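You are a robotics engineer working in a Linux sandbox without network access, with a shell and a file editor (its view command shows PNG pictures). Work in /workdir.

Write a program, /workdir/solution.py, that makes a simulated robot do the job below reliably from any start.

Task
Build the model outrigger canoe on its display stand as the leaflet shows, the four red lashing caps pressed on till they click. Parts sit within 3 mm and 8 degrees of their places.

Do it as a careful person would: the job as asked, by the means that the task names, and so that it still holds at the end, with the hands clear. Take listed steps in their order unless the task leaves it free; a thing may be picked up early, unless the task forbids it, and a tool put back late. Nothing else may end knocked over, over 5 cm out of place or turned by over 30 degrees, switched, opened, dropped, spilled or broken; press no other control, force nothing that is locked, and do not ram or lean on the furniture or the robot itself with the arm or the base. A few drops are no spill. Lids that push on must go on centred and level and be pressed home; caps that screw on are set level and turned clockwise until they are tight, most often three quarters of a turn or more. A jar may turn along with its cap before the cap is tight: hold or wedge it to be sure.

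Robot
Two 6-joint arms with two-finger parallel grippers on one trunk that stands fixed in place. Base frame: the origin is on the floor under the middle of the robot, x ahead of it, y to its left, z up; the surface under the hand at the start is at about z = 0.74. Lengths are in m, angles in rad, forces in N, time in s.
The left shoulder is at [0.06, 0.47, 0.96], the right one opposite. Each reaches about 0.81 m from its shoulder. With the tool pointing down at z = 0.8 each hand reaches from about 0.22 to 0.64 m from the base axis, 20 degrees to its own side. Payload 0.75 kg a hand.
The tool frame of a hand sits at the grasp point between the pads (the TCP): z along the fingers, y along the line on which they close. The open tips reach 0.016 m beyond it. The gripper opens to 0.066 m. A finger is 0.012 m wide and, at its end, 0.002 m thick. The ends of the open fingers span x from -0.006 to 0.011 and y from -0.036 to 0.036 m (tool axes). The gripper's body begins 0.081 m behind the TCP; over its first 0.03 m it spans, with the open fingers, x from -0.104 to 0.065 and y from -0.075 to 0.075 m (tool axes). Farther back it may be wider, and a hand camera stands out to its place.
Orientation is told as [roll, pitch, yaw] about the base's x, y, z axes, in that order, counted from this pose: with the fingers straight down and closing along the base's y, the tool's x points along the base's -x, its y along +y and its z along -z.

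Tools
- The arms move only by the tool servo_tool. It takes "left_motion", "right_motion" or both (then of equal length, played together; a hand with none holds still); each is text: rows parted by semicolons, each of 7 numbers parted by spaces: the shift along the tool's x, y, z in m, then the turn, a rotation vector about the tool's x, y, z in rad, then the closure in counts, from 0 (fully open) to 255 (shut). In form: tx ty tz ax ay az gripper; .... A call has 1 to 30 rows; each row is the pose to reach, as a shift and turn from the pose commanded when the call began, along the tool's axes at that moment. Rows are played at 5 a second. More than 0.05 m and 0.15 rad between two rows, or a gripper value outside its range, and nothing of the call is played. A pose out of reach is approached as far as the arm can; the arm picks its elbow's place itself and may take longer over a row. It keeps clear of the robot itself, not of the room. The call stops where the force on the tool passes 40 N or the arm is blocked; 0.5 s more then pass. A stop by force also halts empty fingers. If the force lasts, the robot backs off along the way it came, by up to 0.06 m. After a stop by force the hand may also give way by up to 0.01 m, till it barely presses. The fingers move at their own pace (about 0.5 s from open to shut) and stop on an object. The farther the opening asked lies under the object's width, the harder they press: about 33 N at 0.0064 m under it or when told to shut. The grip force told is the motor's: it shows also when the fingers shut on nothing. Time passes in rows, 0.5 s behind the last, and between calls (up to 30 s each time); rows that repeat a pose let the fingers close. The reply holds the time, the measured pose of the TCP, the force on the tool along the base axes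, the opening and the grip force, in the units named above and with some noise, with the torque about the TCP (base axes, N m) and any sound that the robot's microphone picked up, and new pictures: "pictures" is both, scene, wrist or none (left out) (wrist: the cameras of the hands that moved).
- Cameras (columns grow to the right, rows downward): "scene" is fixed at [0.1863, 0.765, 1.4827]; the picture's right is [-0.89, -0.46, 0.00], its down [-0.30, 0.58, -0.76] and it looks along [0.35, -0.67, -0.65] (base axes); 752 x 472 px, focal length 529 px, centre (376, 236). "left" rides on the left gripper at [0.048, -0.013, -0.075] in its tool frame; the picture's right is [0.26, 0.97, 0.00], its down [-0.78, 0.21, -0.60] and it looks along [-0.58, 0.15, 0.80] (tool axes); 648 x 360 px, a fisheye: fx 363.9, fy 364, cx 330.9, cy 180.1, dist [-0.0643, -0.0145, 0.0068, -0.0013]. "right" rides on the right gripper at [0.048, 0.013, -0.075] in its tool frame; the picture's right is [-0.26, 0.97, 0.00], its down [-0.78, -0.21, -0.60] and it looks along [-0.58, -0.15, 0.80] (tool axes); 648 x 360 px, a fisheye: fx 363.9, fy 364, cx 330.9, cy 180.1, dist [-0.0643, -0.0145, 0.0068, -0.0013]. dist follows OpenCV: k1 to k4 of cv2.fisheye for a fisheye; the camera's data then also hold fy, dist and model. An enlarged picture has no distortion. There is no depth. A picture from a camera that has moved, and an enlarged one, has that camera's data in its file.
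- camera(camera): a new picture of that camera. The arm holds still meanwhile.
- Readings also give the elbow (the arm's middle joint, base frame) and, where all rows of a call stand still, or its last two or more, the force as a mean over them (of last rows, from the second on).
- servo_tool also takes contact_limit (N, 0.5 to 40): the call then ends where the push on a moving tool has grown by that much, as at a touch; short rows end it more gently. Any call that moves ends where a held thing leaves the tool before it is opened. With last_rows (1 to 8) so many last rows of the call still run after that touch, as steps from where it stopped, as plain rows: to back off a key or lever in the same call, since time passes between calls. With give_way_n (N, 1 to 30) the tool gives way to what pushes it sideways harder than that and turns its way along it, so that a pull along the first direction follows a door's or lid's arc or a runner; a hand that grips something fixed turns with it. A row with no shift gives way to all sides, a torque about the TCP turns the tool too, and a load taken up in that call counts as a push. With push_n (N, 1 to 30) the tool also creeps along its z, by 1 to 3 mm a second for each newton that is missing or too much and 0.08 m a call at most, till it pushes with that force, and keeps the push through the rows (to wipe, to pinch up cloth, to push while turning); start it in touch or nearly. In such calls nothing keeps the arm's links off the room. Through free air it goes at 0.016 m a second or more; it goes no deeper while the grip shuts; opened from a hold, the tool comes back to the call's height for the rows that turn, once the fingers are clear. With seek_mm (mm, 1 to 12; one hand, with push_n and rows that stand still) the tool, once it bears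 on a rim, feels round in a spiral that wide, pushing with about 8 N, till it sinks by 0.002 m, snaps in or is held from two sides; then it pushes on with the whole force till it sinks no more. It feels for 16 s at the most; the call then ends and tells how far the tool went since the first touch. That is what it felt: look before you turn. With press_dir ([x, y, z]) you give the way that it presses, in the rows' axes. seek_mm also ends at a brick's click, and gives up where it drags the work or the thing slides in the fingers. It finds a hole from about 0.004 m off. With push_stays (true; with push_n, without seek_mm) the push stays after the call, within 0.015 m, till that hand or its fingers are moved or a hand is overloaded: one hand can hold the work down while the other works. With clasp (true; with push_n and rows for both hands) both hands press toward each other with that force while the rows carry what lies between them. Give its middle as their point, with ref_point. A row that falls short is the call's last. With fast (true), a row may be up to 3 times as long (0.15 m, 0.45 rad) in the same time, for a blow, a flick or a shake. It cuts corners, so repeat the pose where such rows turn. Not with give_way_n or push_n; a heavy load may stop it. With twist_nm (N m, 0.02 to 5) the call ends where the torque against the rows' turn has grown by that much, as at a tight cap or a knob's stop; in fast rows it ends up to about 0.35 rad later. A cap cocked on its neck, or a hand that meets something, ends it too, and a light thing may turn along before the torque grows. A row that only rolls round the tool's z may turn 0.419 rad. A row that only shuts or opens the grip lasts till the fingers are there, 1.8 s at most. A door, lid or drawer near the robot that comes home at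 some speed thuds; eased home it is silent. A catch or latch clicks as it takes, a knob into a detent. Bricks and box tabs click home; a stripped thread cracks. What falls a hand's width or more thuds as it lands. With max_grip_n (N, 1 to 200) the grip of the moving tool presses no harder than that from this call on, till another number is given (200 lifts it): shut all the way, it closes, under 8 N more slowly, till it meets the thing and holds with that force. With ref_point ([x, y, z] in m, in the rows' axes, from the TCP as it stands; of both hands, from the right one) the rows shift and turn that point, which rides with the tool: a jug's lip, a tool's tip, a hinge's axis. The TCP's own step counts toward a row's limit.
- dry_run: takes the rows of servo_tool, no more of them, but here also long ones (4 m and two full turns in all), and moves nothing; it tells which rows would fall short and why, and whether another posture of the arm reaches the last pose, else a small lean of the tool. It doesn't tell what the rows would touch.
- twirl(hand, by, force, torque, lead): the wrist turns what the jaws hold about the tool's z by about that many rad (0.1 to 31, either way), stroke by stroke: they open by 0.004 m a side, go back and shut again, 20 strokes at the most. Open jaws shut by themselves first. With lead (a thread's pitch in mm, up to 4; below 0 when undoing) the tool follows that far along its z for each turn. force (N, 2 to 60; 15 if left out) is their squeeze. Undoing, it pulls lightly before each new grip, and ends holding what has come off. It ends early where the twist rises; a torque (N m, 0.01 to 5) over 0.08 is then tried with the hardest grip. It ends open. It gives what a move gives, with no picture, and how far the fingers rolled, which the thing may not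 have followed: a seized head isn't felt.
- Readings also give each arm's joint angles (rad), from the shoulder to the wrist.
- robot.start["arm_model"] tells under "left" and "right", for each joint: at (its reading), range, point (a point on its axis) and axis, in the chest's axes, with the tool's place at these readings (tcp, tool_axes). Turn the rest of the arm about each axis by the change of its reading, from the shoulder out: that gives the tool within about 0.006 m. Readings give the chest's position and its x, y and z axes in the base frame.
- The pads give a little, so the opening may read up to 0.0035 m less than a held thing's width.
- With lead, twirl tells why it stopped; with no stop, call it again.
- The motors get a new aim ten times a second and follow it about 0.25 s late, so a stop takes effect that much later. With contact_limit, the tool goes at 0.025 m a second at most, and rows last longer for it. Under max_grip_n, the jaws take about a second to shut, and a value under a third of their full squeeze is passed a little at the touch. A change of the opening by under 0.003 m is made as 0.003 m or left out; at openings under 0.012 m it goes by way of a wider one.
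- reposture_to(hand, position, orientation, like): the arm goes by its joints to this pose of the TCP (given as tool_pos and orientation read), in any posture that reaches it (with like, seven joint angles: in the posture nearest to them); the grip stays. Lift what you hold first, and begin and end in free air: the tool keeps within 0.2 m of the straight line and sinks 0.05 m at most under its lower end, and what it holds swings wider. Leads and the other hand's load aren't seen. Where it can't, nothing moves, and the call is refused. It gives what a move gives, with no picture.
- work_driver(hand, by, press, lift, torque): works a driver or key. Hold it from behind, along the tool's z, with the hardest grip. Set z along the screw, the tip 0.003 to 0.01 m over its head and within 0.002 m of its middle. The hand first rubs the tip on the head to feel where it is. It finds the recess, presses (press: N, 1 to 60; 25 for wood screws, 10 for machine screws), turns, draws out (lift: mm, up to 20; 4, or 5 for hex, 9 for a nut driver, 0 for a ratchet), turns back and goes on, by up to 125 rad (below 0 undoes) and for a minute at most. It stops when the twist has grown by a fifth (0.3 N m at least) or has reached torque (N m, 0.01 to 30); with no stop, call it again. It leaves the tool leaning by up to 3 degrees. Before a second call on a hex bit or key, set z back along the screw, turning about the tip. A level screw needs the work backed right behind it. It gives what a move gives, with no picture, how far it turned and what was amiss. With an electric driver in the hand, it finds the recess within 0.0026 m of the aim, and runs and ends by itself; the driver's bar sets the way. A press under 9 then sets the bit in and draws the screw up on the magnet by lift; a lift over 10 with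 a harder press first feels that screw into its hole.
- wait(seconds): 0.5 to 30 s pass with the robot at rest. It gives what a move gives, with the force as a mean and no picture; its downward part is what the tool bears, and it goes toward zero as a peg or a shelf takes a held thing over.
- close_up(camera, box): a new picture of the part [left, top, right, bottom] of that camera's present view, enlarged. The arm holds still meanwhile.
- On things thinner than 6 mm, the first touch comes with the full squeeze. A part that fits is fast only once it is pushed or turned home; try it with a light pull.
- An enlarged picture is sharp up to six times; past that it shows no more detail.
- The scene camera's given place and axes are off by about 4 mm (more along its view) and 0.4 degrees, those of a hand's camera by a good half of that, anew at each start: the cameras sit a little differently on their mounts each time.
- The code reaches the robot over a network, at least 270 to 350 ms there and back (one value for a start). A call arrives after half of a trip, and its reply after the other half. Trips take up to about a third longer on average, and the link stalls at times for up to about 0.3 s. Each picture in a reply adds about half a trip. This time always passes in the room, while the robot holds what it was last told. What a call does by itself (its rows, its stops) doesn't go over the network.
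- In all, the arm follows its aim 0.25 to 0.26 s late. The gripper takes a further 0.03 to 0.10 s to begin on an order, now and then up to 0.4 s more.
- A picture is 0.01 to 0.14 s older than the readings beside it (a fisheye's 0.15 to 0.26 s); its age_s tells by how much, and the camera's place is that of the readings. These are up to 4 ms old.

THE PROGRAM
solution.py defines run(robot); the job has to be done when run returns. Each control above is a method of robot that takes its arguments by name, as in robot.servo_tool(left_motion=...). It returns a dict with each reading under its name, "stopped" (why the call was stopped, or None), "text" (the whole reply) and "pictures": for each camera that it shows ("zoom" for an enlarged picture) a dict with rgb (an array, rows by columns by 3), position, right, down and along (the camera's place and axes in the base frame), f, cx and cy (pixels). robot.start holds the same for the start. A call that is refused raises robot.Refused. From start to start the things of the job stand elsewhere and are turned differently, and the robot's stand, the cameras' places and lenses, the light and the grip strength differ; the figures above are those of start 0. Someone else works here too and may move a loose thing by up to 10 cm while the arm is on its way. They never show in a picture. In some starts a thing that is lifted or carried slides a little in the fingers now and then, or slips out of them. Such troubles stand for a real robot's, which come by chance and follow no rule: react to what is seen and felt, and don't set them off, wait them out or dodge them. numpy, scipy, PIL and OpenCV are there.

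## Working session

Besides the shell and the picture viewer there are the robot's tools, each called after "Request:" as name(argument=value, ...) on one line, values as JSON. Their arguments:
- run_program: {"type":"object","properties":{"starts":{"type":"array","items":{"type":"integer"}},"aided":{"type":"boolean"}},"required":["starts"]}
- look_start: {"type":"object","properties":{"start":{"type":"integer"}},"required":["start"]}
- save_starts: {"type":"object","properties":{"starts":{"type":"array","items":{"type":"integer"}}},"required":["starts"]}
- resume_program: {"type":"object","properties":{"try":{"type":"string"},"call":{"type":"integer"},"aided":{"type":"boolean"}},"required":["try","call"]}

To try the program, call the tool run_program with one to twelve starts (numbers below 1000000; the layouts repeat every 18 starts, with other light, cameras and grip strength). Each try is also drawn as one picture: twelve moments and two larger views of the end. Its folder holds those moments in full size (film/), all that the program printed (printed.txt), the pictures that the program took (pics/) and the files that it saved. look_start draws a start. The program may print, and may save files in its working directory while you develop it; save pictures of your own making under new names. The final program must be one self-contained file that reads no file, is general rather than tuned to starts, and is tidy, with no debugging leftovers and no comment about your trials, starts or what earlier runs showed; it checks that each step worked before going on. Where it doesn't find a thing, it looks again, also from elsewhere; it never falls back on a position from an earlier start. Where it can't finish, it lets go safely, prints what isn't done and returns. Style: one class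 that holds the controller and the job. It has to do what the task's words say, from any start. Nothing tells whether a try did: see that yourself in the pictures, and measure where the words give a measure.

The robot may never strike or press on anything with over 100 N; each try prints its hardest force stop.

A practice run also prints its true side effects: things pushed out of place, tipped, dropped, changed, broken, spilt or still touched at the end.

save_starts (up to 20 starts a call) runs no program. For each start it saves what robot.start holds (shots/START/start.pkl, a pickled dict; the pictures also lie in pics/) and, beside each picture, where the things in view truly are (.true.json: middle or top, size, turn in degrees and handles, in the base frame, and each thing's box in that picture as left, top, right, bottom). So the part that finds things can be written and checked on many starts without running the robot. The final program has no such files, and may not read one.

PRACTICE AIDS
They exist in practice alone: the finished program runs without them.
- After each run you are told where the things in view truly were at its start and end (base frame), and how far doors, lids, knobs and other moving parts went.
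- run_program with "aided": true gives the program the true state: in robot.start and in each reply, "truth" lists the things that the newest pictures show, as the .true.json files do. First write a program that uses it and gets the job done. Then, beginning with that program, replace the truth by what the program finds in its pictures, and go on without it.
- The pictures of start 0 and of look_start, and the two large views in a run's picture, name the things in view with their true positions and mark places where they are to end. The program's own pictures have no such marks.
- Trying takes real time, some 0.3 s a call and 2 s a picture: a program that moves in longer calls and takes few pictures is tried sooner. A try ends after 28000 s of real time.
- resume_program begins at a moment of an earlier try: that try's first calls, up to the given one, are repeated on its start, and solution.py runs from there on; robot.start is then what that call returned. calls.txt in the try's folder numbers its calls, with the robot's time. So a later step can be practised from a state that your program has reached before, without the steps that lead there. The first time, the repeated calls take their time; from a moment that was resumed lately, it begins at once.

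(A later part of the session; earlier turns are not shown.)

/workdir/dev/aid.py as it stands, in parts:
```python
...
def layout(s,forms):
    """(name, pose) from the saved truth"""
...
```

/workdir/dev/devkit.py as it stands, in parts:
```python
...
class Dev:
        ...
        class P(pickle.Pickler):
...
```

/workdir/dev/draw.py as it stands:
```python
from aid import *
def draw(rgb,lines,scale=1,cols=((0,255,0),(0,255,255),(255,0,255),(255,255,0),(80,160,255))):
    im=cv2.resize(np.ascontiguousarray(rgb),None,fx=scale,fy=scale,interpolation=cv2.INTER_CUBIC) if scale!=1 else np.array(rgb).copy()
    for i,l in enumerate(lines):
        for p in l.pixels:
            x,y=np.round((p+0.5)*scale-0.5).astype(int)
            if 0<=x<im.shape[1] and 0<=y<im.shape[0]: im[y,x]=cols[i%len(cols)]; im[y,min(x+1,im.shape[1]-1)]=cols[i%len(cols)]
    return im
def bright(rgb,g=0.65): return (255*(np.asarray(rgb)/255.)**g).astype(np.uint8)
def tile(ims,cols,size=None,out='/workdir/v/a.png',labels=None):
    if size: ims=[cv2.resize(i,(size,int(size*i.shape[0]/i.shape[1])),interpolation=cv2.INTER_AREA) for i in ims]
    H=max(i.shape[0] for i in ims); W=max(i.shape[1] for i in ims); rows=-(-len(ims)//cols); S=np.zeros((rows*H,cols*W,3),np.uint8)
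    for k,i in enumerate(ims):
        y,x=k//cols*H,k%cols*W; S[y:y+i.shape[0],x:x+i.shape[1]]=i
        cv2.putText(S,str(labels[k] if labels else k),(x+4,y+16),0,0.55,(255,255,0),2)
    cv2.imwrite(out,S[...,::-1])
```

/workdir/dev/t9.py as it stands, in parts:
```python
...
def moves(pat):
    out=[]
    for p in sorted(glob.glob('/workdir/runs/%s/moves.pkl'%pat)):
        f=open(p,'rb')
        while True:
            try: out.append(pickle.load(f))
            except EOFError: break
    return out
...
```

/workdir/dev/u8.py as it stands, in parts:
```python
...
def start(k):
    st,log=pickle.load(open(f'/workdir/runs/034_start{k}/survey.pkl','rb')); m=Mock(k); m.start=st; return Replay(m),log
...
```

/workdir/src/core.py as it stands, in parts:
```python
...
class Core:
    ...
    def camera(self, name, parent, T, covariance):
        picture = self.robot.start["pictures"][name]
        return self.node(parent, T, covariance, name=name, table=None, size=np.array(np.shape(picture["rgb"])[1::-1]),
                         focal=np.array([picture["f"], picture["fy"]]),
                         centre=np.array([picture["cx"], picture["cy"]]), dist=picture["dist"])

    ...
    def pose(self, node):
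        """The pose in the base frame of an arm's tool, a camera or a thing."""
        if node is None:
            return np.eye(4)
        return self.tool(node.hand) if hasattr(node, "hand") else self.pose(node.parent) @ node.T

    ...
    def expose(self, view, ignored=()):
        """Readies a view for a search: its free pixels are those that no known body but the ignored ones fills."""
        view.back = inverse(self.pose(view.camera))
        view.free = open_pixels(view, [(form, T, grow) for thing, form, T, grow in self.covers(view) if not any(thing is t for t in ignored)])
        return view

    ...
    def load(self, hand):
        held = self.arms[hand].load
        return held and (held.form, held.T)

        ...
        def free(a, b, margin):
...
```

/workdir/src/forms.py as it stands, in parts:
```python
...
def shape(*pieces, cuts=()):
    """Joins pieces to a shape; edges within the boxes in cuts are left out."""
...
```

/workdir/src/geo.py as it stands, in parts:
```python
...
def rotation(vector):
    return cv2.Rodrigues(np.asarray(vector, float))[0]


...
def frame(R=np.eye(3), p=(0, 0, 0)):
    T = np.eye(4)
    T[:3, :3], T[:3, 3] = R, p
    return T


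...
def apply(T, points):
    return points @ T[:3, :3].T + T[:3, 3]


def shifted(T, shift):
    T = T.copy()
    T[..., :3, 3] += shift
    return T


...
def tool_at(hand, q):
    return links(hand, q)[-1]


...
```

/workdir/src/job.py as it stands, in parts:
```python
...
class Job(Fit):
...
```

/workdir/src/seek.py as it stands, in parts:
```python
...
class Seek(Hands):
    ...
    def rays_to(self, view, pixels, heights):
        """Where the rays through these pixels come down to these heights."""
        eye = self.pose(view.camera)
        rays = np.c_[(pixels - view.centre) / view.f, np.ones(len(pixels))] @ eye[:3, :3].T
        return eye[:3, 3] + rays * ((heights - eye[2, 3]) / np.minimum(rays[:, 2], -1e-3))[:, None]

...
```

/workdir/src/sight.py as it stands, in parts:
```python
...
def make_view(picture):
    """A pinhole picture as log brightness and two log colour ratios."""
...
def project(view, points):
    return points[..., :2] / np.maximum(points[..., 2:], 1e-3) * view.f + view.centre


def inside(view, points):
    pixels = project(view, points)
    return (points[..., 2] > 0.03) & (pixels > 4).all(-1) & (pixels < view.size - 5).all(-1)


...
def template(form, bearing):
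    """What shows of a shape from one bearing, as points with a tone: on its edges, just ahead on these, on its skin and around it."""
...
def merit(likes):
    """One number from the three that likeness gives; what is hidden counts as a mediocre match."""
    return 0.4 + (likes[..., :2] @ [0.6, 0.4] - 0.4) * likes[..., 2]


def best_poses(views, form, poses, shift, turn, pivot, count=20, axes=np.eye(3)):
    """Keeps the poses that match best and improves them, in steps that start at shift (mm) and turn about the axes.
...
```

View /workdir/v/a.png

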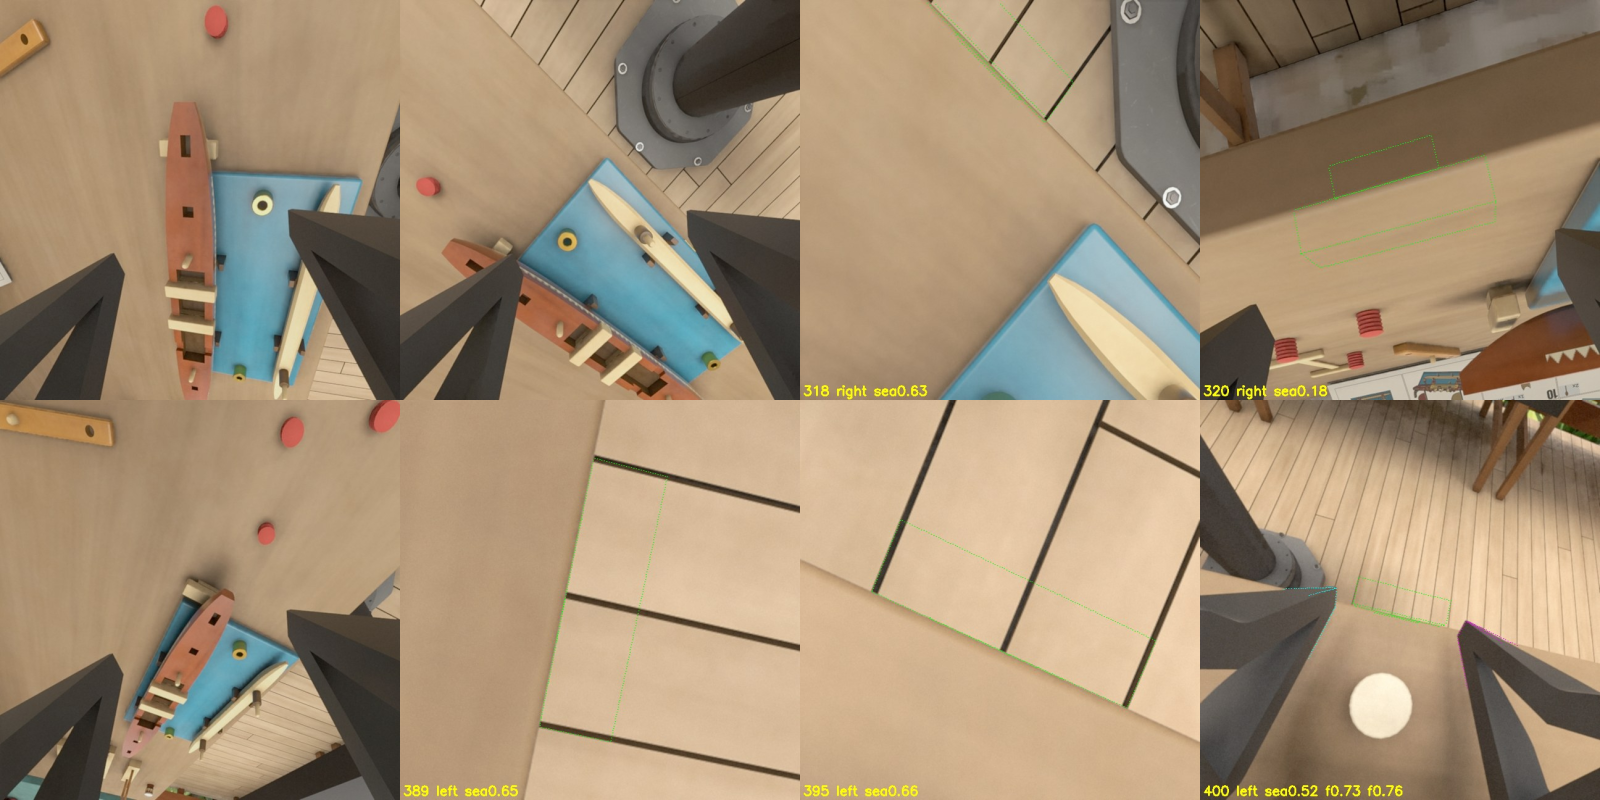

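View /workdir/runs/037_start19/film.png

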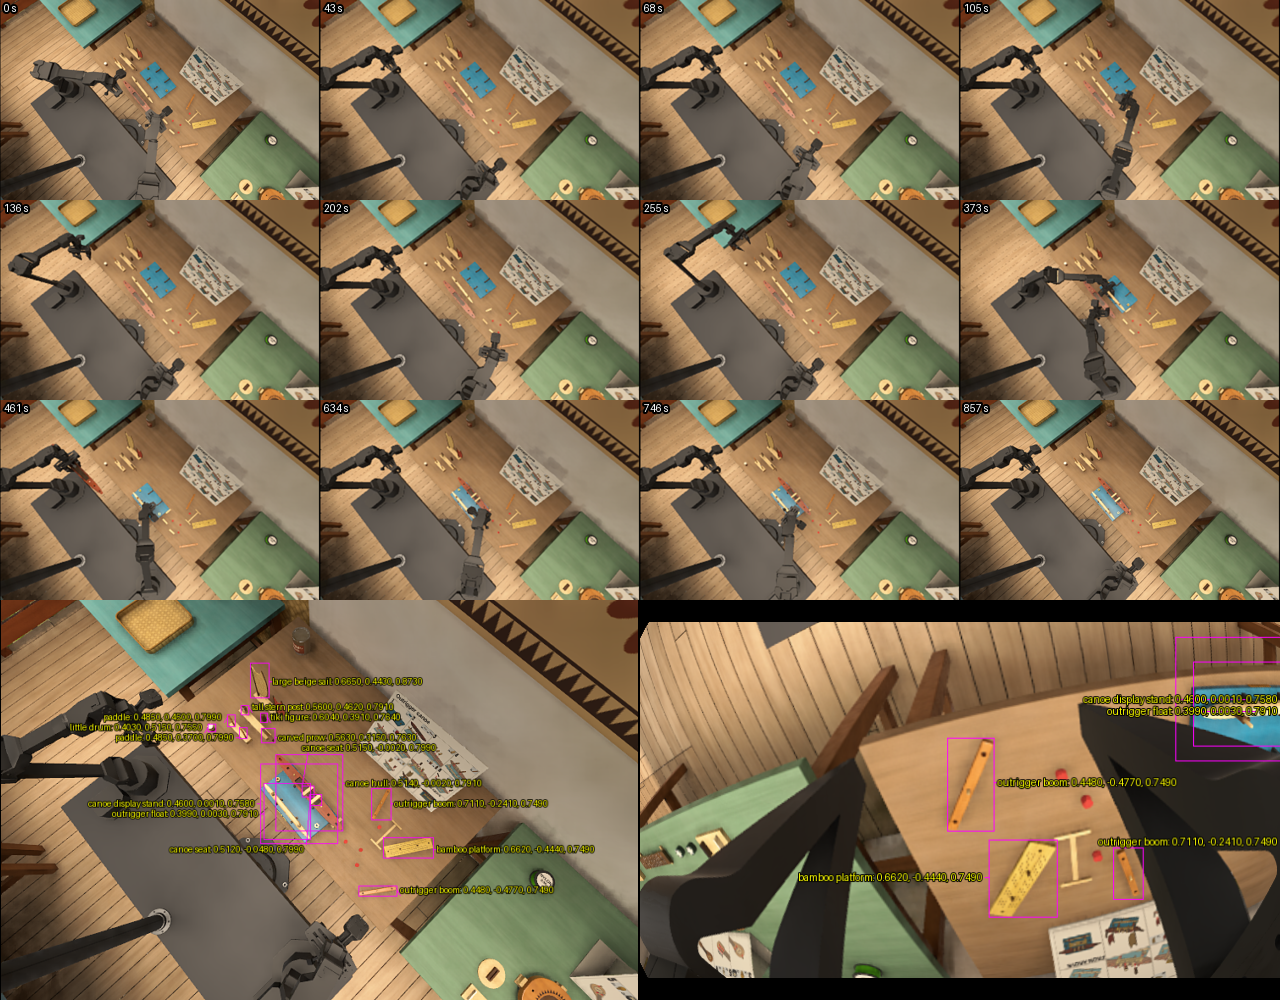

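```bash
cd /workdir/dev; sed -n 42,122p ../runs/037_start19/log.txt | grep -E "weak|seat|search|MISSING|known" | cut -c1-120 | head -50; grep -h MISSING ../runs/037*/log.txt; sed -n 150,267p ../src/sight.py
```

```text
[35 54s] confirm seat [np.float64(0.74)] [ 536. -165.  751.]
[39 62s] known [0.803   nan 0.797 0.703 0.779]
[43 68s] known [0.771 0.767 0.806 0.731   nan]
[43 68s]   weak seat [0.649 0.285 1.   ]
[66 122s] search [ 670. -297.  748.]
[67 122s] known [0.833 0.772 0.732 0.767 0.807]
[69 131s] search [670. 319. 748.]
[70 131s] known [0.736   nan 0.813   nan]
[72 136s] search [317. 556. 748.]
[73 136s] known [nan]
[74 139s] search [533. 538. 748.]
[75 139s] known [0.763 0.832 0.652 0.799 0.78 ]
[78 148s] search [ 317. -556.  748.]
[79 148s] known [0.846]
[80 155s] search [ 686. -525.  748.]
[81 155s] known [0.799 0.705]
[82 161s] search [445. -72. 748.]
[83 161s] known [0.701 0.733 0.708 0.772 0.76 ]
[85 170s] search [536.  69. 748.]
[86 170s] known [0.68  0.766 0.771]
[87 175s] search [676. 553. 748.]
[88 175s] known [0.709 0.77 ]
[89 180s] search [483. 247. 748.]
[90 180s] known [0.657 0.754 0.75  0.745 0.813]
[93 194s] search [701. -37. 748.]
[94 194s] known [0.732   nan   nan]
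[97 209s] search [701. 213. 748.]
[98 209s] known [0.735 0.829]
[99 211s] search [701.  97. 748.]
[100 211s] known [0.763 0.826]
[102 221s] search [ 617. -441.  748.]
[103 221s] known [0.846 0.796 0.688 0.775 0.777]
[105 229s] search [289. 363. 748.]
[106 229s] known [0.837   nan 0.768]
[107 233s] search [595. 216. 748.]
[108 233s] known [0.703 0.785 0.812 0.652]
[108 233s]   weak tiki [0.592 0.48  0.703]
[110 241s] search [ 308. -319.  748.]
[111 241s] known [  nan 0.663 0.762   nan   nan]
[113 250s] search [589.   0. 748.]
[114 250s] known [0.71  0.799 0.78  0.792 0.695]
[114 250s]   weak seat [0.716 0.012 1.   ]
[115 255s] search [501. 438. 748.]
[116 255s] known [0.782 0.861 0.652 0.569 0.777]
[116 255s]   try seat [0.507 0.882 1.   ]
[117 255s] confirm seat [np.float64(0.35)] False
[117 255s]   try seat [0.643 0.647 1.   ]
[118 255s] confirm seat [np.float64(0.38)] False
[120 265s] search [ 486. -306.  748.]
[121 265s] known [0.845 0.732 0.744 0.758 0.722]
[70 124s] MISSING []
[123 265s] MISSING ['post_rack', 'large_sail', 'stern', 'prow', 'seat']
[246 554s] MISSING ['sail_rack', 'large_sail', 'small_sail']
[77 122s] MISSING []
[125 277s] MISSING ['rail', 'prow']
[77 127s] MISSING []
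[111 228s] MISSING []
[123 277s] MISSING ['rail', 'prow']
            rest = rest[norm((rest - rest[0]) * reach, axis=1) > 0.8 * step]
        scatter = random.normal(size=(len(best), 60, len(reach))) * np.minimum(0.45 * step / reach, 0.6)
        tries, step = np.concatenate([best, (np.array(best)[:, None] + scatter).reshape(-1, len(reach))]), step * 0.65


def crossings(view, pixels, normals, reach):
    """The offsets and strengths of the edges that cross each point's normal."""
    steps = np.arange(-reach - 2, reach + 3, dtype=np.float32)
    lines = [cv2.remap(view.image, ((pixels + a * normals[:, ::-1] * [1, -1])[:, None] + steps[:, None] * normals[:, None]).astype(np.float32),
                       None, cv2.INTER_LINEAR, borderMode=cv2.BORDER_REPLICATE) for a in (-3, -1.5, 0, 1.5, 3)]
    mean = sum(lines) / len(lines)
    slope, sideways = norm(mean[:, 2:] - mean[:, :-2], axis=2) / 2, norm(lines[3] - lines[1], axis=2)[:, 2:-2] / 3
    a, b, c = slope[:, :-2], slope[:, 1:-1], slope[:, 2:]
    peak = (b >= a) & (b > c)
    offsets = steps[2:-2] + np.where(peak, (a - c) / np.minimum(2 * (a - 2 * b + c), -1e-9), 0)
    return offsets, peak * np.clip((b - 0.008) / 0.05, 0, 1) * np.clip(1.6 - 2 * sideways / (b + 1e-6), 0, 1)


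def nearest_crossing(offsets, strengths, expected, width):
    """For each point the likeliest of its crossings, and how far to trust it."""
    odds = strengths * np.exp(-0.5 * ((offsets - expected[:, None]) / width) ** 2)
    best = np.arange(len(odds)), odds.argmax(1)
    return offsets[best], odds[best] / (odds.sum(1) + 0.15)


# ------------------------------------------------------------------ finding a shape anywhere in a picture

BEARINGS = np.array([rotation(Z * 2.4 * i) @ [math.sqrt(1 - z * z), 0, z] for i, z in enumerate(np.linspace(-0.995, 0.995, 200))])
EDGE, AHEAD, SKIN, AROUND = slice(0, 64), slice(64, 128), slice(128, 168), slice(168, 192)


def tone_maps(view):
    """For each tone, how likely each pixel has it."""
    if view.tones is None:
        odds = np.array([np.exp(-0.5 * (((view.image - np.float32(view.table + mean)) / np.float32(wide)) ** 2) @ np.ones(3, np.float32))
                         for mean, wide in TONES.values()])
        view.tones = odds / (odds + odds[0] + 0.01)
    return view.tones


def open_pixels(view, covers):
    """The pixels that none of the covers fills."""
    mask = np.ones(view.size[::-1], np.uint8)
    for form, T, _ in covers:
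        for lump in form.lumps:
            points = apply(T, lump)
            if points[:, 2].max() > 0.02:
                points[:, 2] = np.maximum(points[:, 2], 0.012)
                cv2.fillConvexPoly(mask, cv2.convexHull(project(view, points).astype(np.int32)), 0)
    return np.pad(cv2.erode(mask, np.ones((7, 7), np.uint8))[2:-2, 2:-2], 2) > 0


def template(form, bearing):
    """What shows of a shape from one bearing, as points with a tone: on its edges, just ahead on these, on its skin and around it."""
    if bearing not in form.templates:
        R = swing(BEARINGS[bearing], -Z)
        T = frame(R, Z * 0.35 - R @ form.centre)
        line = outline(Record(f=900, centre=np.full(2, 4000), size=np.full(2, 8000)), form, T)
        edge = np.searchsorted(np.cumsum(emphasis(line.normals)), np.linspace(0.004, 0.996, EDGE.stop))
        facing = np.nonzero((form.normals @ BEARINGS[bearing] > 0.3) & (form.tones > 0))[0]
        shown = unhidden(apply(T, form.skin), thinned(facing, 160), [(form, T, -0.2 * MM)])
        inward = unit(form.centres[norm(form.centres - form.skin[shown, None], axis=2).argmin(1)] - form.skin[shown])
        around = np.concatenate([line.points + side * 4 * MM * np.c_[line.normals, 0 * line.share] for side in (-1, 1)])
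        around = apply(inverse(T), around[~hidden(form, T, 2 * around, 2 * MM)])
        parts = ((line.local[edge], 0), (line.local[edge] + MM * line.ways[edge], 0),
                 (form.skin[shown] + 0.7 * MM * inward, form.tones[shown]), (around, form.tone))
        form.templates[bearing] = np.concatenate([
            np.resize(thinned(np.c_[points, tone + 0 * points[:, 0]], part.stop - part.start), (part.stop - part.start, 4))
            for (points, tone), part in zip(parts, (EDGE, AHEAD, SKIN, AROUND))], dtype=np.float32)
    return form.templates[bearing]


def likeness(views, form, poses, tolerance):
    """For each pose: how well the shape's edges and its tones match the views' free pixels, and the share that lies on those."""
    sums = 0
    for view in views:
        R, p = np.split((view.back @ poses)[:, :3].astype(np.float32), [3], 2)
        bearings, which = np.unique((((R * -p).sum(1) - form.centre) @ BEARINGS.T).argmax(1), return_inverse=True)
        model = np.array([template(form, bearing) for bearing in bearings])[which]
        pixels = project(view, model[..., :3] @ R.transpose(0, 2, 1) + p.transpose(0, 2, 1))
        x, y = np.moveaxis(np.clip(pixels + 0.5, 0, view.size - 1).astype(int), -1, 0)
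        shown, values = view.free[y, x], tone_maps(view)[model[..., 3].astype(int), y, x]
        values[:, EDGE] = closeness(view, pixels[:, EDGE], (pixels[:, AHEAD] - pixels[:, EDGE])[..., ::-1] * [-1, 1],
                                    2 + tolerance * view.f / np.median(norm(p, axis=1)))
        sums = sums + np.array([[(values * shown)[:, part].sum(1), shown[:, part].sum(1)] for part in (EDGE, SKIN, AROUND)])
    edges, skin, around = sums[:, 0] / (sums[:, 1] + 0.1)
    return np.c_[edges, skin - 0.6 * around, sums[0, 1] / EDGE.stop / len(views)]


def merit(likes):
    """One number from the three that likeness gives; what is hidden counts as a mediocre match."""
    return 0.4 + (likes[..., :2] @ [0.6, 0.4] - 0.4) * likes[..., 2]


def best_poses(views, form, poses, shift, turn, pivot, count=20, axes=np.eye(3)):
    """Keeps the poses that match best and improves them, in steps that start at shift (mm) and turn about the axes.

    Gives the distinct poses that are left, the best first, and their likeness.
    """
    random, shift, turn = np.random.default_rng(0), np.broadcast_to(shift, 3) * MM, np.broadcast_to(turn, 3)
    pixel = min(np.median(norm((view.back @ poses)[:, :3, 3], axis=1)) / view.f for view in views)
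    reach, scale = max(shift.max(), turn.max() * form.radius / 2), 1.0
    marks = form.centre + form.radius * np.r_[np.eye(3), np.zeros((1, 3))] * 0.5
    while True:
        likes = np.concatenate([likeness(views, form, part, scale * reach) for part in np.array_split(poses, len(poses) // 1500 + 1)])
        rest, best = np.argsort(-merit(likes))[:40 * count], []
        spots = marks @ poses[:, :3, :3].transpose(0, 2, 1) + poses[:, None, :3, 3]
        while len(rest) and len(best) < count:
            best.append(rest[0])
            rest = rest[norm(spots[rest] - spots[rest[0]], axis=2).mean(1) > max(1.5 * scale * reach, 0.25 * form.radius)]
        poses, scale = poses[best], scale * 0.62
        if scale * reach < 0.5 * pixel:
            return poses, likes[best]
        steps = random.normal(size=(len(poses), 40, 6)) * np.r_[shift, turn] * scale * np.linspace(0, 1.8, 40)[:, None]
        steps, poses = steps.reshape(-1, 6), np.repeat(poses, 40, 0)
        fixed = poses[:, :3, :3] @ pivot + poses[:, :3, 3]
        poses[:, :3, :3] = Rotation.from_rotvec(steps[:, 3:] @ axes.T).as_matrix() @ poses[:, :3, :3]
        poses[:, :3, 3] = fixed + steps[:, :3] @ axes.T - poses[:, :3, :3] @ pivot
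```

```bash
cd /workdir/dev; for s in 19 20; do echo == $s; awk '/MISSING/{exit}1' ../runs/037_start$s/log.txt | grep -E "rack|sail|stern|prow|SETBACK" | cut -c1-110 | sed 's/np.float64//g' | head -32; done; for s in 23 30; do echo == $s;  awk '/MISSING/{exit}1' ../runs/037_start$s/log.txt | grep -E "prow|rail" | cut -c1-110 | sed 's/np.float64//g'| head; done; grep -n -B1 -A7 "rack_shape" ../src/shapes.py | head -60; grep -n -A6 "^TONES" ../src/forms.py
```

```text
== 19
[11 22s]   try paddle_rack [0.693 0.732 0.781]
[12 22s] confirm paddle_rack [(0.72)] [493. 413. 751.]
[16 30s]   try sail_rack [0.732 0.643 1.   ]
[17 30s] confirm sail_rack [(0.77)] [668. 433. 749.]
[21 37s]   try small_sail [0.822 0.521 0.766]
[22 37s] confirm small_sail [(0.78)] [668. 334. 845.]
[22 37s]   try prow [0.61  0.709 1.   ]
[23 37s] confirm prow [(0.39), (0.45)] False
[75 139s]   try post_rack [0.64  0.785 0.703]
[76 139s] confirm post_rack [(0.63)] False
== 20
[9 14s]   try prow [0.808 0.916 0.875]
[10 14s] confirm prow [(0.73), (0.7)] [348. 328. 746.]
[13 24s]   try post_rack [0.688 0.804 0.812]
[14 24s] confirm post_rack [(0.71)] [519. 399. 750.]
[14 24s]   try sail_rack [0.743 0.707 0.797]
[15 24s] confirm sail_rack [(0.75)] [620. 424. 749.]
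[15 24s]   try paddle_rack [0.755 0.756 0.719]
[16 24s] confirm paddle_rack [(0.74)] [443. 412. 750.]
[19 32s]   try stern [0.775 0.783 1.   ]
[20 32s] confirm stern [(0.73)] [518. 461. 791.]
[23 38s]   weak prow [0.621 0.486 1.   ]
[69 127s] SETBACK the left hand was stopped: stopped in row 5 (left hand): the force on the tool passed its li
[81 157s]   weak prow [0.614 0.481 1.   ]
[140 299s] SETBACK the left hand was stopped: stopped in row 17 (left hand): the force on the tool passed its 
[143 308s] SETBACK the left hand was stopped: out of reach
[151 332s]   try sail_rack [0.671 0.715 0.766]
[152 332s] confirm sail_rack [(0.75)] [622. 419. 749.]
[197 432s]   weak prow [0.515 0.336 1.   ]
[220 493s]   try sail_rack [0.837 0.714 1.   ]
[221 493s] confirm sail_rack [(0.73)] [620. 418. 749.]
[245 554s]   try prow [0.828 0.941 0.812]
[246 554s] confirm prow [(0.74), (0.7)] [345. 324. 746.]
== 23
== 30
116-
117:def rack_shape(length, half, top, apart, hole):
118-    return shape(box(-length, length, -half, half, 0, top, "pale"), *[mark(np.add(hole, [x, 0, top])) for x in (-apart, apart)])
119-
120-
121:def paddle_rack_shape():
122:    return rack_shape(60.3, 15.0, 20.8, 40.3, circle(0, 0, 0, 3.9))
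123-
124-
125:def post_rack_shape():
126-    a, b = 7.0, 3.5
127:    return rack_shape(95.5, 16.0, 18.6, 75.4, oblong(-a, a, -b, b, 0))
128-
129-
130:def sail_rack_shape():
131-    a = 4.5
132:    return rack_shape(85.6, 18.2, 18.1, 66.0, oblong(-a, a, -a, a, 0))
133-
134-
135-def rail_shape():
136-    half, length, cross, top = 4.7, 61.2, 30.4, 4.4
137-    return shape(box(-half, half, -length, length, 0, top, "pale"), *[box(-cross, cross, y - half, y + half, 0, top, "pale") for y in (-length, length)])
138-
139-
7:TONES = {
8-    "table": ((-0.03, 0, 0), (0.14, 0.035, 0.045)),
9-    "blue": ((-0.2, -1.15, -0.88), (0.4, 0.3, 0.22)),
10-    "dark": ((-0.65, 0.07, 0.12), (0.3, 0.12, 0.14)),
11-    "orange": ((-0.12, 0.25, 0.43), (0.33, 0.09, 0.15)),
12-    "pale": ((0.33, -0.08, 0.04), (0.22, 0.05, 0.07)),
13-    "red": ((-0.3, 0.92, 0.22), (0.27, 0.19, 0.11)),
```

```bash
cd /workdir/dev; python - <<'E'
from devkit import *
fs=['19/o/w0021','19/o/w0075','19/o/0076','20/o/w0019','20/o/w0023','20/o/0152','20/o/w0220','20/o/0221']
tile([cv2.imread('/workdir/runs/037_start'+f+'.jpg')[...,::-1] for f in fs],4,400,'/workdir/v/a.png',fs)
ims=[cv2.imread('/workdir/runs/037_start%d/film/'%s+sorted(os.listdir('/workdir/runs/037_start%d/film'%s))[1])[...,::-1] for s in (19,20,23,30)]
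print(ims[0].shape, sorted(os.listdir('/workdir/runs/037_start19/film')))
cv2.imwrite('/workdir/v/b.png',np.vstack([np.hstack(ims[:2]),np.hstack(ims[2:])])[...,::-1])
E
```

```text
(400, 640, 3) ['00_0s.png', '01_43s.png', '02_68s.png', '03_105s.png', '04_136s.png', '05_202s.png', '06_255s.png', '07_373s.png', '08_461s.png', '09_634s.png', '10_746s.png', '11_857s.png']
```

View /workdir/v/a.png

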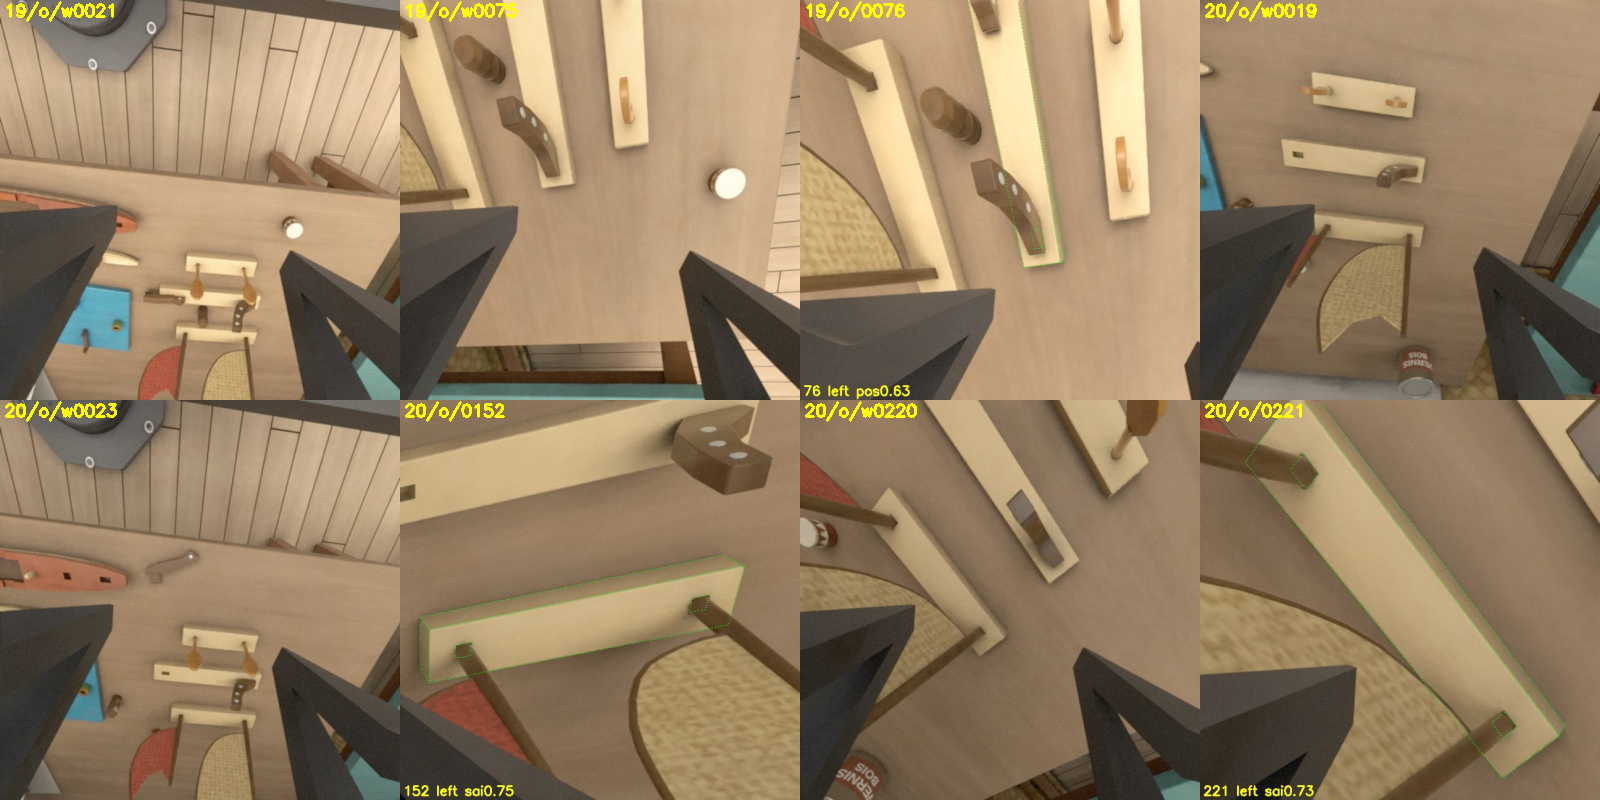

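View /workdir/v/b.png

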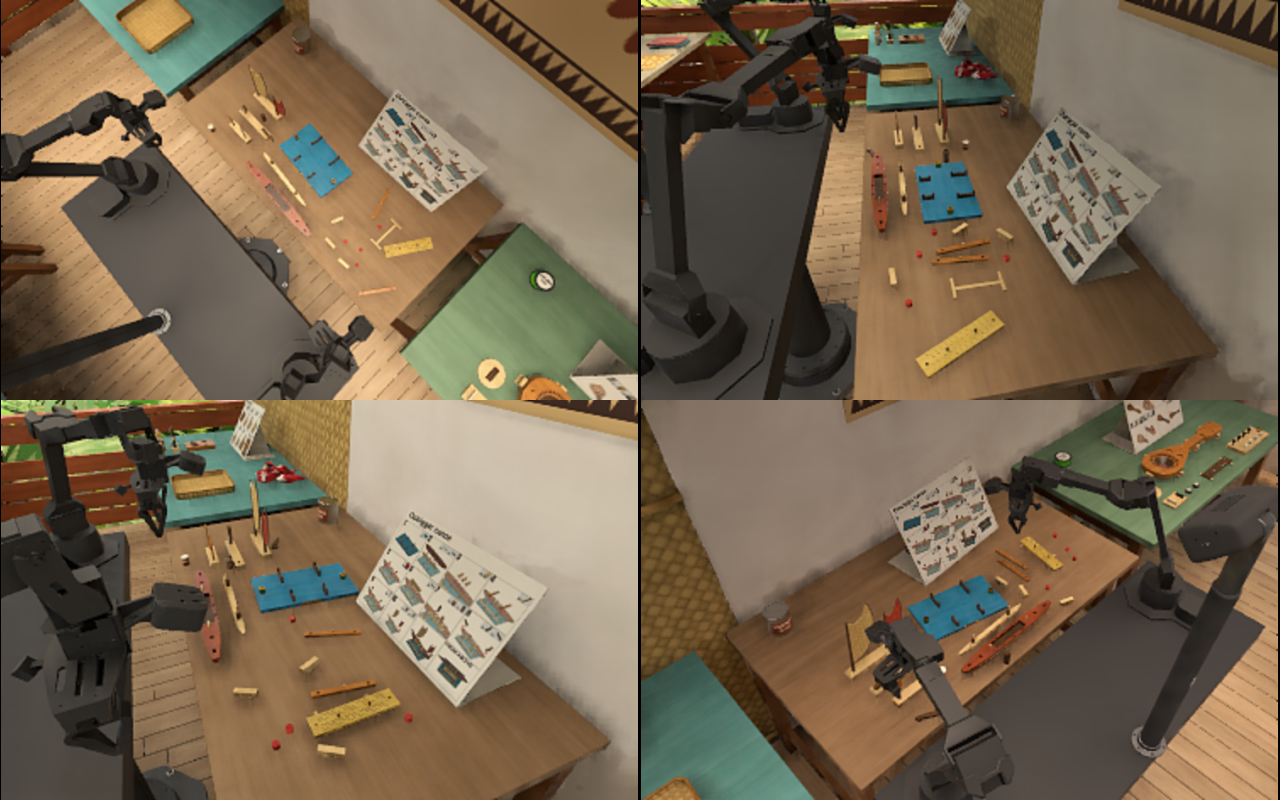

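```bash
cd /workdir/dev; ls ../shots | tr '\n' ' '; python - <<'E'
from devkit import *
import json
ims=[]
for k in range(18):
    p='/workdir/shots/%d/start.pkl'%k
    if not os.path.exists(p): continue
    s=pickle.load(open(p,'rb')); P=s['pictures']['scene']; 
    print(k,np.round(P['position'],2),np.round(P['along'],2),round(P['f']),np.shape(P['rgb']),P.get('dist'),P.get('model'))
    ims.append(cv2.resize(np.array(P['rgb']),(320,200),interpolation=cv2.INTER_AREA))
ims+=[0*ims[0]]*(-len(ims)%5)
cv2.imwrite('/workdir/v/a.png',np.vstack([np.hstack(ims[i:i+5]) for i in range(0,len(ims),5)])[...,::-1])
E
sed -n 1,40p ../src/sight.py
```

```text
0 1 10 11 12 13 14 15 16 17 2 3 4 5 6 7 8 9 0 [0.19 0.76 1.48] [ 0.35 -0.67 -0.65] 529 (472, 752, 3) None None
1 [-0.36  1.03  2.12] [ 0.45 -0.55 -0.71] 648 (472, 752, 3) None None
2 [ 0.12 -1.05  1.73] [ 0.32  0.7  -0.64] 595 (472, 752, 3) None None
3 [0.1  0.72 2.05] [ 0.29 -0.41 -0.86] 589 (472, 752, 3) None None
4 [ 0.23 -1.18  1.57] [ 0.22  0.81 -0.54] 629 (472, 752, 3) None None
5 [ 0.27 -0.84  1.82] [ 0.26  0.64 -0.72] 591 (472, 752, 3) None None
6 [-0.17  0.75  1.94] [ 0.42 -0.47 -0.78] 637 (472, 752, 3) None None
7 [ 0.2  -1.1   1.64] [ 0.23  0.77 -0.6 ] 620 (472, 752, 3) None None
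8 [ 0.39 -0.69  1.71] [ 0.17  0.54 -0.82] 396 (472, 752, 3) None None
9 [ 0.04 -1.06  1.62] [ 0.39  0.73 -0.56] 643 (472, 752, 3) None None
10 [ 0.24 -1.17  1.63] [ 0.2   0.8  -0.57] 645 (472, 752, 3) None None
11 [ 0.25 -0.38  1.94] [ 0.22  0.21 -0.95] 323 (472, 752, 3) None None
12 [-0.26 -0.9   1.66] [ 0.53  0.61 -0.59] 648 (472, 752, 3) None None
13 [ 0.15 -0.81  1.98] [ 0.26  0.53 -0.8 ] 571 (472, 752, 3) None None
14 [0.34 0.92 1.54] [ 0.07 -0.69 -0.72] 468 (472, 752, 3) None None
15 [-0.09  0.02  2.23] [ 0.39 -0.05 -0.92] 648 (472, 752, 3) None None
16 [ 0.03 -0.86  1.44] [ 0.48  0.65 -0.59] 497 (472, 752, 3) None None
17 [ 0.08 -0.93  1.88] [ 0.27  0.63 -0.73] 602 (472, 752, 3) None None
from shapes import *

# ------------------------------------------------------------------ edges in pictures

DIRECTIONS = 12
CHANNELS = np.array([[0.35, 0.45, 0.2], [1.5, -1.5, 0], [0.55, 0.55, -1.1]], np.float32)


def camera_frame(picture):
    u, _, v = np.linalg.svd(np.array([picture["right"], picture["down"], picture["along"]]).T)
    return frame(u @ v, picture["position"])


def make_view(picture):
    """A pinhole picture as log brightness and two log colour ratios."""
    rgb = np.asarray(picture["rgb"])
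    image = np.log(cv2.GaussianBlur(rgb.astype(np.float32), (0, 0), 0.8) + 14) @ CHANNELS.T
    image[..., 1:] = cv2.GaussianBlur(image[..., 1:], (0, 0), 0.8)
    return Record(rgb=rgb, image=image, f=picture["f"], centre=np.array([picture["cx"], picture["cy"]]) - 0.5,
                  size=np.array(rgb.shape[1::-1]), distances=None, tones=None)


def project(view, points):
    return points[..., :2] / np.maximum(points[..., 2:], 1e-3) * view.f + view.centre


def inside(view, points):
    pixels = project(view, points)
    return (points[..., 2] > 0.03) & (pixels > 4).all(-1) & (pixels < view.size - 5).all(-1)


def hidden(form, T, points, grow):
    """Which camera-frame points the shape at T hides, with its faces moved out by grow."""
    back = inverse(T)
    eye, rays = back[:3, 3], points @ T[:3, :3]
    lengths = norm(rays, axis=1)
    rays = rays / lengths[:, None]
    centres, radii = form.centres - eye, form.radii + max(grow, 0)
    at = rays @ centres.T
    ray, lump = np.nonzero(((centres**2).sum(1) - at**2 < radii**2) & (at - radii < lengths[:, None]) & (at + radii > 0))
```

View /workdir/v/a.png

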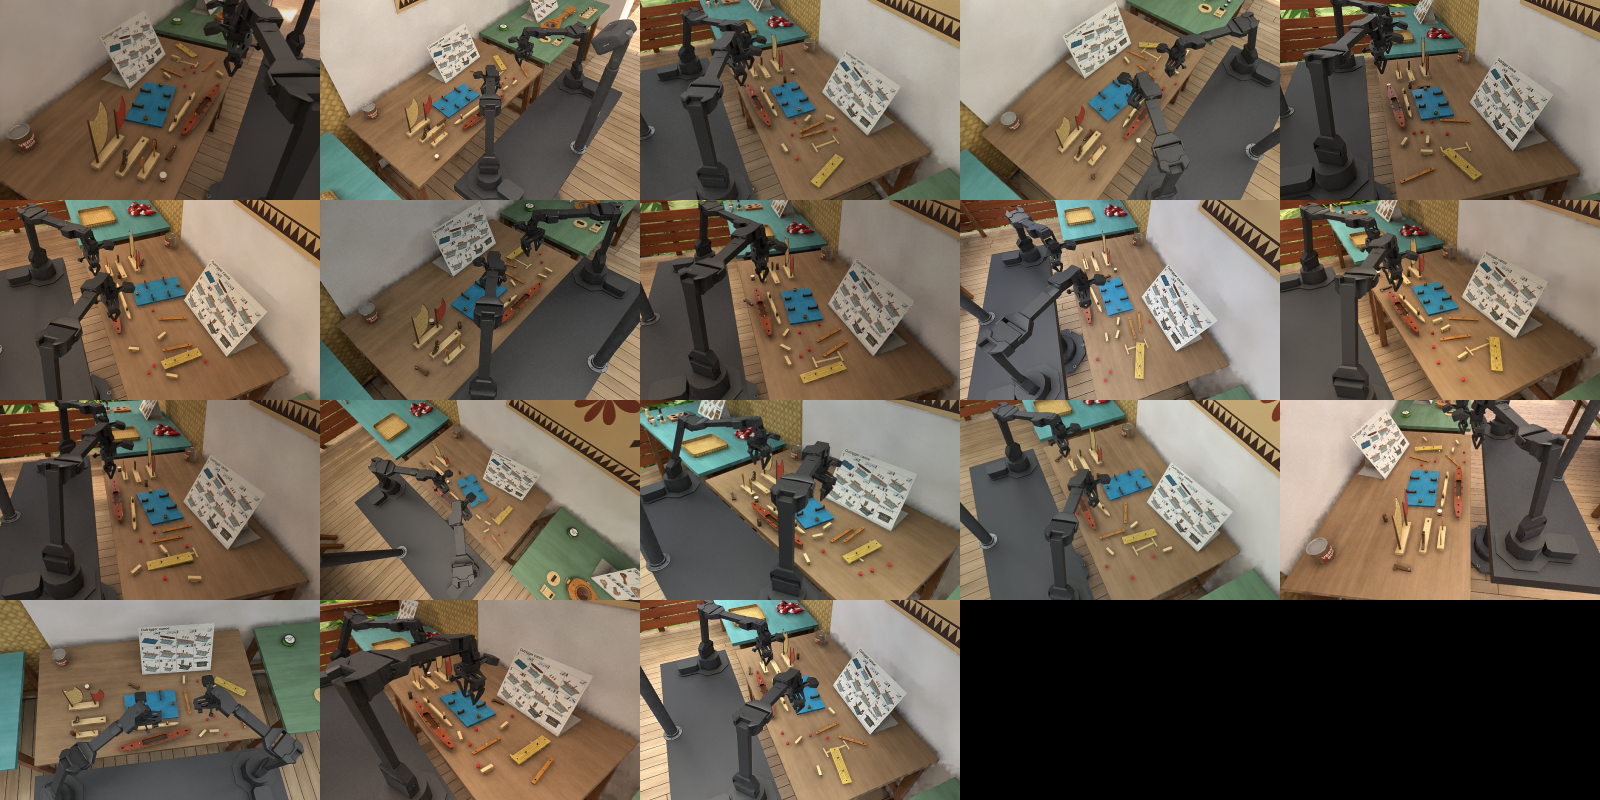

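```bash
cd /workdir/dev
ls ../runs/037_start23/pics | head -5; cat ../runs/037_start23/pics/$(ls ../runs/037_start23/pics | grep json | sed -n 5p); sed -n 1,28p aid.py; grep -n -A22 "^def layout" mock.py draw.py | cut -c1-200| head -50; sed -n 7,22p ../src/forms.py; grep -n -A12 "def prow_shape" ../src/shapes.py
```

```text
000_left.json
000_left.png
000_right.json
000_right.png
000_scene.json
{"position": [0.2617, 0.0654, 1.143], "right": [-0.1137, 0.9935, 0.0018], "down": [0.7985, 0.0903, 0.5952], "along": [0.5911, 0.0692, -0.8036], "f": 1267.9, "cx": 218.5, "cy": 151.6, "age_s": 0.215}import sys; sys.path.insert(0,'/workdir/src')
from core import *
import shapes,json,pickle,time
np.set_printoptions(precision=3,suppress=True,linewidth=170)
NAMES={'canoe display stand':'stand','canoe hull':'hull','outrigger float':'float','outrigger boom':'boom','canoe seat':'seat','bamboo platform':'platform','tiki figure':'tiki','little drum':'drum','carved prow':'prow','tall stern post':'stern','paddle':'paddle','large beige sail':'large_sail','small red sail':'small_sail','red lashing cap':'cap'}
def truth(s):
    d={}
    for c in('scene','left','right'):
        for t in json.load(open(f'/workdir/shots/{s%18}/pics/000_{c}.true.json'))['things']: d[(t['name'],tuple(t['centre']))]=t
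    return list(d.values())
def layout(s,forms):
    """(name, pose) from the saved truth"""
    out=[]
    for t in truth(s):
        n=NAMES.get(t['name'])
        if not n: continue
        R=rotation(Z*np.radians(t['yaw']))
        if n=='prow' and t['tilt']>60: R=R@rotation(X*np.pi/2)
        elif n in('prow',): R=R@rotation(-Y*np.radians(t['tilt']))
        elif n in('stern','large_sail','small_sail'): R=R@rotation(Y*np.radians(t['tilt']))
        T=frame(R,np.array(t['centre'])-R@forms(n).centre)
        if t['foot_top_z'][0]<0.7405 and n!='prow' and t['tilt']==0: T[2,3]=TABLE
        out.append((n,T))
        if n=='large_sail':
            x,y=t['centre'][0]*1e3,t['centre'][1]*1e3+7; z=740; a=-np.pi/2
            out+=[('sail_rack',placed(x,y-20,z,a)),('post_rack',placed(x-100,y-40,z,a)),('paddle_rack',placed(x-175,y-40,z,a))]
            if not any('red sail' in u['name'] for u in truth(s)): out.append(('small_sail',placed(x,y-82,743,a)@frame(rotation(Y*0.05))))
    return out
TONES = {
    "table": ((-0.03, 0, 0), (0.14, 0.035, 0.045)),
    "blue": ((-0.2, -1.15, -0.88), (0.4, 0.3, 0.22)),
    "dark": ((-0.65, 0.07, 0.12), (0.3, 0.12, 0.14)),
    "orange": ((-0.12, 0.25, 0.43), (0.33, 0.09, 0.15)),
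    "pale": ((0.33, -0.08, 0.04), (0.22, 0.05, 0.07)),
    "red": ((-0.3, 0.92, 0.22), (0.27, 0.19, 0.11)),
    "rust": ((-0.35, 0.45, 0.18), (0.4, 0.15, 0.16)),
    "white": ((0.6, -0.25, -0.24), (0.25, 0.08, 0.1)),
    "yellow": ((0.13, -0.07, 0.35), (0.22, 0.06, 0.09)),
    "beige": ((0.15, -0.09, 0.14), (0.22, 0.05, 0.07)),
}


def loft(rings, tone=None, lumps=None):
    """A piece through rings of corners: its edges (two ends, two face normals) and its convex lumps."""
80:def prow_shape():
81-    half = 5.8
82-    outline = [(-13.7, 0), (11.7, 0), (11.8, 5.7), (-11.6, 14.6), (-40.2, 20.9), (-52.4, 30.4), (-58.0, 25.7), (-64.5, 21.5), (-54.8, 15.0), (-34.2, 6.9)]
83-    return shape(slab(outline, half, "dark", [[0, 1, 2, 3, 9], [3, 4, 8, 9], [4, 5, 6, 8], [6, 7, 8]]), tenon(), *dots([(-53.0, 23.3)], 2.4, half))
84-
85-
86-def stern_shape():
87-    half = 5.9
88-    outline = [(-12.1, 0), (12.3, 0), (26.5, 20.2), (32.6, 50.6), (34.4, 76.6), (19.3, 76.6), (16.1, 50.6), (7.1, 26.7), (-13.2, 8.2)]
89-    return shape(slab(outline, half, "dark", [[0, 1, 2, 7, 8], [2, 3, 6, 7], [3, 4, 5, 6]]), tenon(),
90-                 *dots([(16.9, 26.4), (24.5, 47.6), (27.1, 66.8)], 3.5, half))
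91-
92-
```

```bash
cd /workdir/dev; cat > bench.py <<'E'
"""recorded survey views with calibrated camera poses"""
from devkit import *
from job import *
import glob,types
from PIL import Image
def load(d,name='step0'):
    b=Job.__new__(Job); b.robot=types.SimpleNamespace(n=0)
    class U(pickle.Unpickler):
        def persistent_load(p,k): return KINDS[k].form
    f=glob.glob(d+'/snap_%s_*.pkl'%name)[0]; vars(b).update(U(open(f,'rb')).load()); b.n=int(f.split('_')[-1][:-4]); return b
def picture(d,n):
    j=json.load(open(d+'/pics/%03d_zoom.json'%n)); j['rgb']=np.array(Image.open(d+'/pics/%03d_zoom.png'%n).convert('RGB')); return j
def set_tool(b,hand,T):
    b.reading[hand+'_tool_pos']=T[:3,3]; b.reading[hand+'_orientation']=Rotation.from_matrix(T[:3,:3]@DOWN).as_euler('xyz'); b.reading[hand+'_grip_width']=0.066
def views(d,b):
    calls={int(l.split()[0]):l for l in open(d+'/calls.txt') if l.split() and l.split()[0].isdigit()}
    ms=pickle.load; f=open(d+'/moves.pkl','rb'); moves=[]
    try:
        while 1: moves.append(pickle.load(f))
    except EOFError: pass
    for w in sorted(glob.glob(d+'/o/w*.jpg')):
        n=int(w[-8:-4])
        if n>b.n: break
        last={m['hand']:m for m in moves if m['n']<n}; hand=[m for m in moves if m['n']<n][-1]['hand']
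        for h,m in last.items(): set_tool(b,h,tool_at(h,m['q']))
        v=make_view(picture(d,n)); v.camera=b.arms[hand].camera; v.n=n
        b.expose(v,b.things)
        pixels = np.argwhere(v.free[::8, ::8])[:, ::-1] * 8; spots = b.rays_to(v, pixels, TABLE)[:, :2]
        x, y = pixels[((spots > WORK_AREA[0] + 0.1) & (spots < WORK_AREA[1] - 0.08)).all(1)].T
        v.table=np.median(v.image[y,x],0) if len(x)>100 else v.camera.table
        yield v
if __name__=='__main__':
    out=[]
    for d in sorted(glob.glob('/workdir/runs/03[67]_*')):
        if not glob.glob(d+'/snap_step0*'): continue
        b=load(d); k=int(d.split('start')[1])
        things=[(t.kind,b.pose(t),1) for t in b.things if t.found]
        things+=[(n,W,4) for n,W in layout(k,lambda n:KINDS[n].form) if n=='prow' and not b.the('prow').found]
        for v in views(d,b):
            for i,(n,W,doubt) in enumerate(things):
                form=KINDS[n].form
                if not inside(v,apply(v.back@W,form.centre)): continue
                Ws=np.array([W,shifted(W,0*Z)@frame(rotation(X*np.pi),2*form.centre*[0,1,1])][:1+(doubt>1)])
                T,like=best_poses([v],form,Ws,2*doubt,0.02*doubt,form.centre,2)
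                if like[0][2]<0.5: continue
                m=template(form,int((((v.back@T[0])[:3,:3].T@-(v.back@T[0])[:3,3]-form.centre)@BEARINGS.T).argmax()))
                px=np.clip(project(v,apply(v.back@T[0],m[:,:3]))+.5,0,v.size-1).astype(int); col=v.image[px[:,1],px[:,0]]-v.table; fr=v.free[px[:,1],px[:,0]]
                out.append(dict(k=k,n=v.n,i=i,kind=n,like=like[0],col=col,free=fr,tone=m[:,3],dist=norm((v.back@T[0])[:3,3]),missing=doubt>1))
    pickle.dump(out,open('bench.pkl','wb'))
E
export OMP_NUM_THREADS=1 OPENBLAS_NUM_THREADS=1; time python bench.py; python - <<'E'
from bench import *
o=pickle.load(open('bench.pkl','rb'))
for n in dict.fromkeys(KIT):
    r=[x for x in o if x['kind']==n and x['like'][2]>0.7]; L=np.array([x['like'] for x in r])
    ok=(merit(L)>0.6)&(L[:,1]>0.5)
    per={}
    for x,k in zip(r,ok): per.setdefault((x['k'],x['i']),[]).append(k)
    print('%-12s'%n,len(r),'edge',np.percentile(L[:,0],[10,50]),'tone',np.percentile(L[:,1],[10,25,50]),'pass %.2f'%ok.mean(),'never',sum(not any(p) for p in per.values()),'of',len(per))
for x in o:
    if x['missing']: print(x['k'],x['n'],x['like'],np.median(x['col'][SKIN],0),np.median(x['col'][AROUND],0))
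E
```

```text
Traceback (most recent call last):
  File "/workdir/dev/bench.py", line 39, in <module>
    for v in views(d,b):
             ~~~~~^^^^^
  File "/workdir/dev/bench.py", line 26, in views
    v=make_view(picture(d,n)); v.camera=b.arms[hand].camera; v.n=n
                ~~~~~~~^^^^^
  File "/workdir/dev/bench.py", line 12, in picture
    j=json.load(open(d+'/pics/%03d_zoom.json'%n)); j['rgb']=np.array(Image.open(d+'/pics/%03d_zoom.png'%n).convert('RGB')); return j
                ~~~~^^^^^^^^^^^^^^^^^^^^^^^^^^^^
FileNotFoundError: [Errno 2] No such file or directory: '/workdir/runs/036_start0/pics/006_zoom.json'

real	0m1.236s
user	0m1.163s
sys	0m0.060s
Traceback (most recent call last):
  File "<stdin>", line 2, in <module>
FileNotFoundError: [Errno 2] No such file or directory: 'bench.pkl'
```

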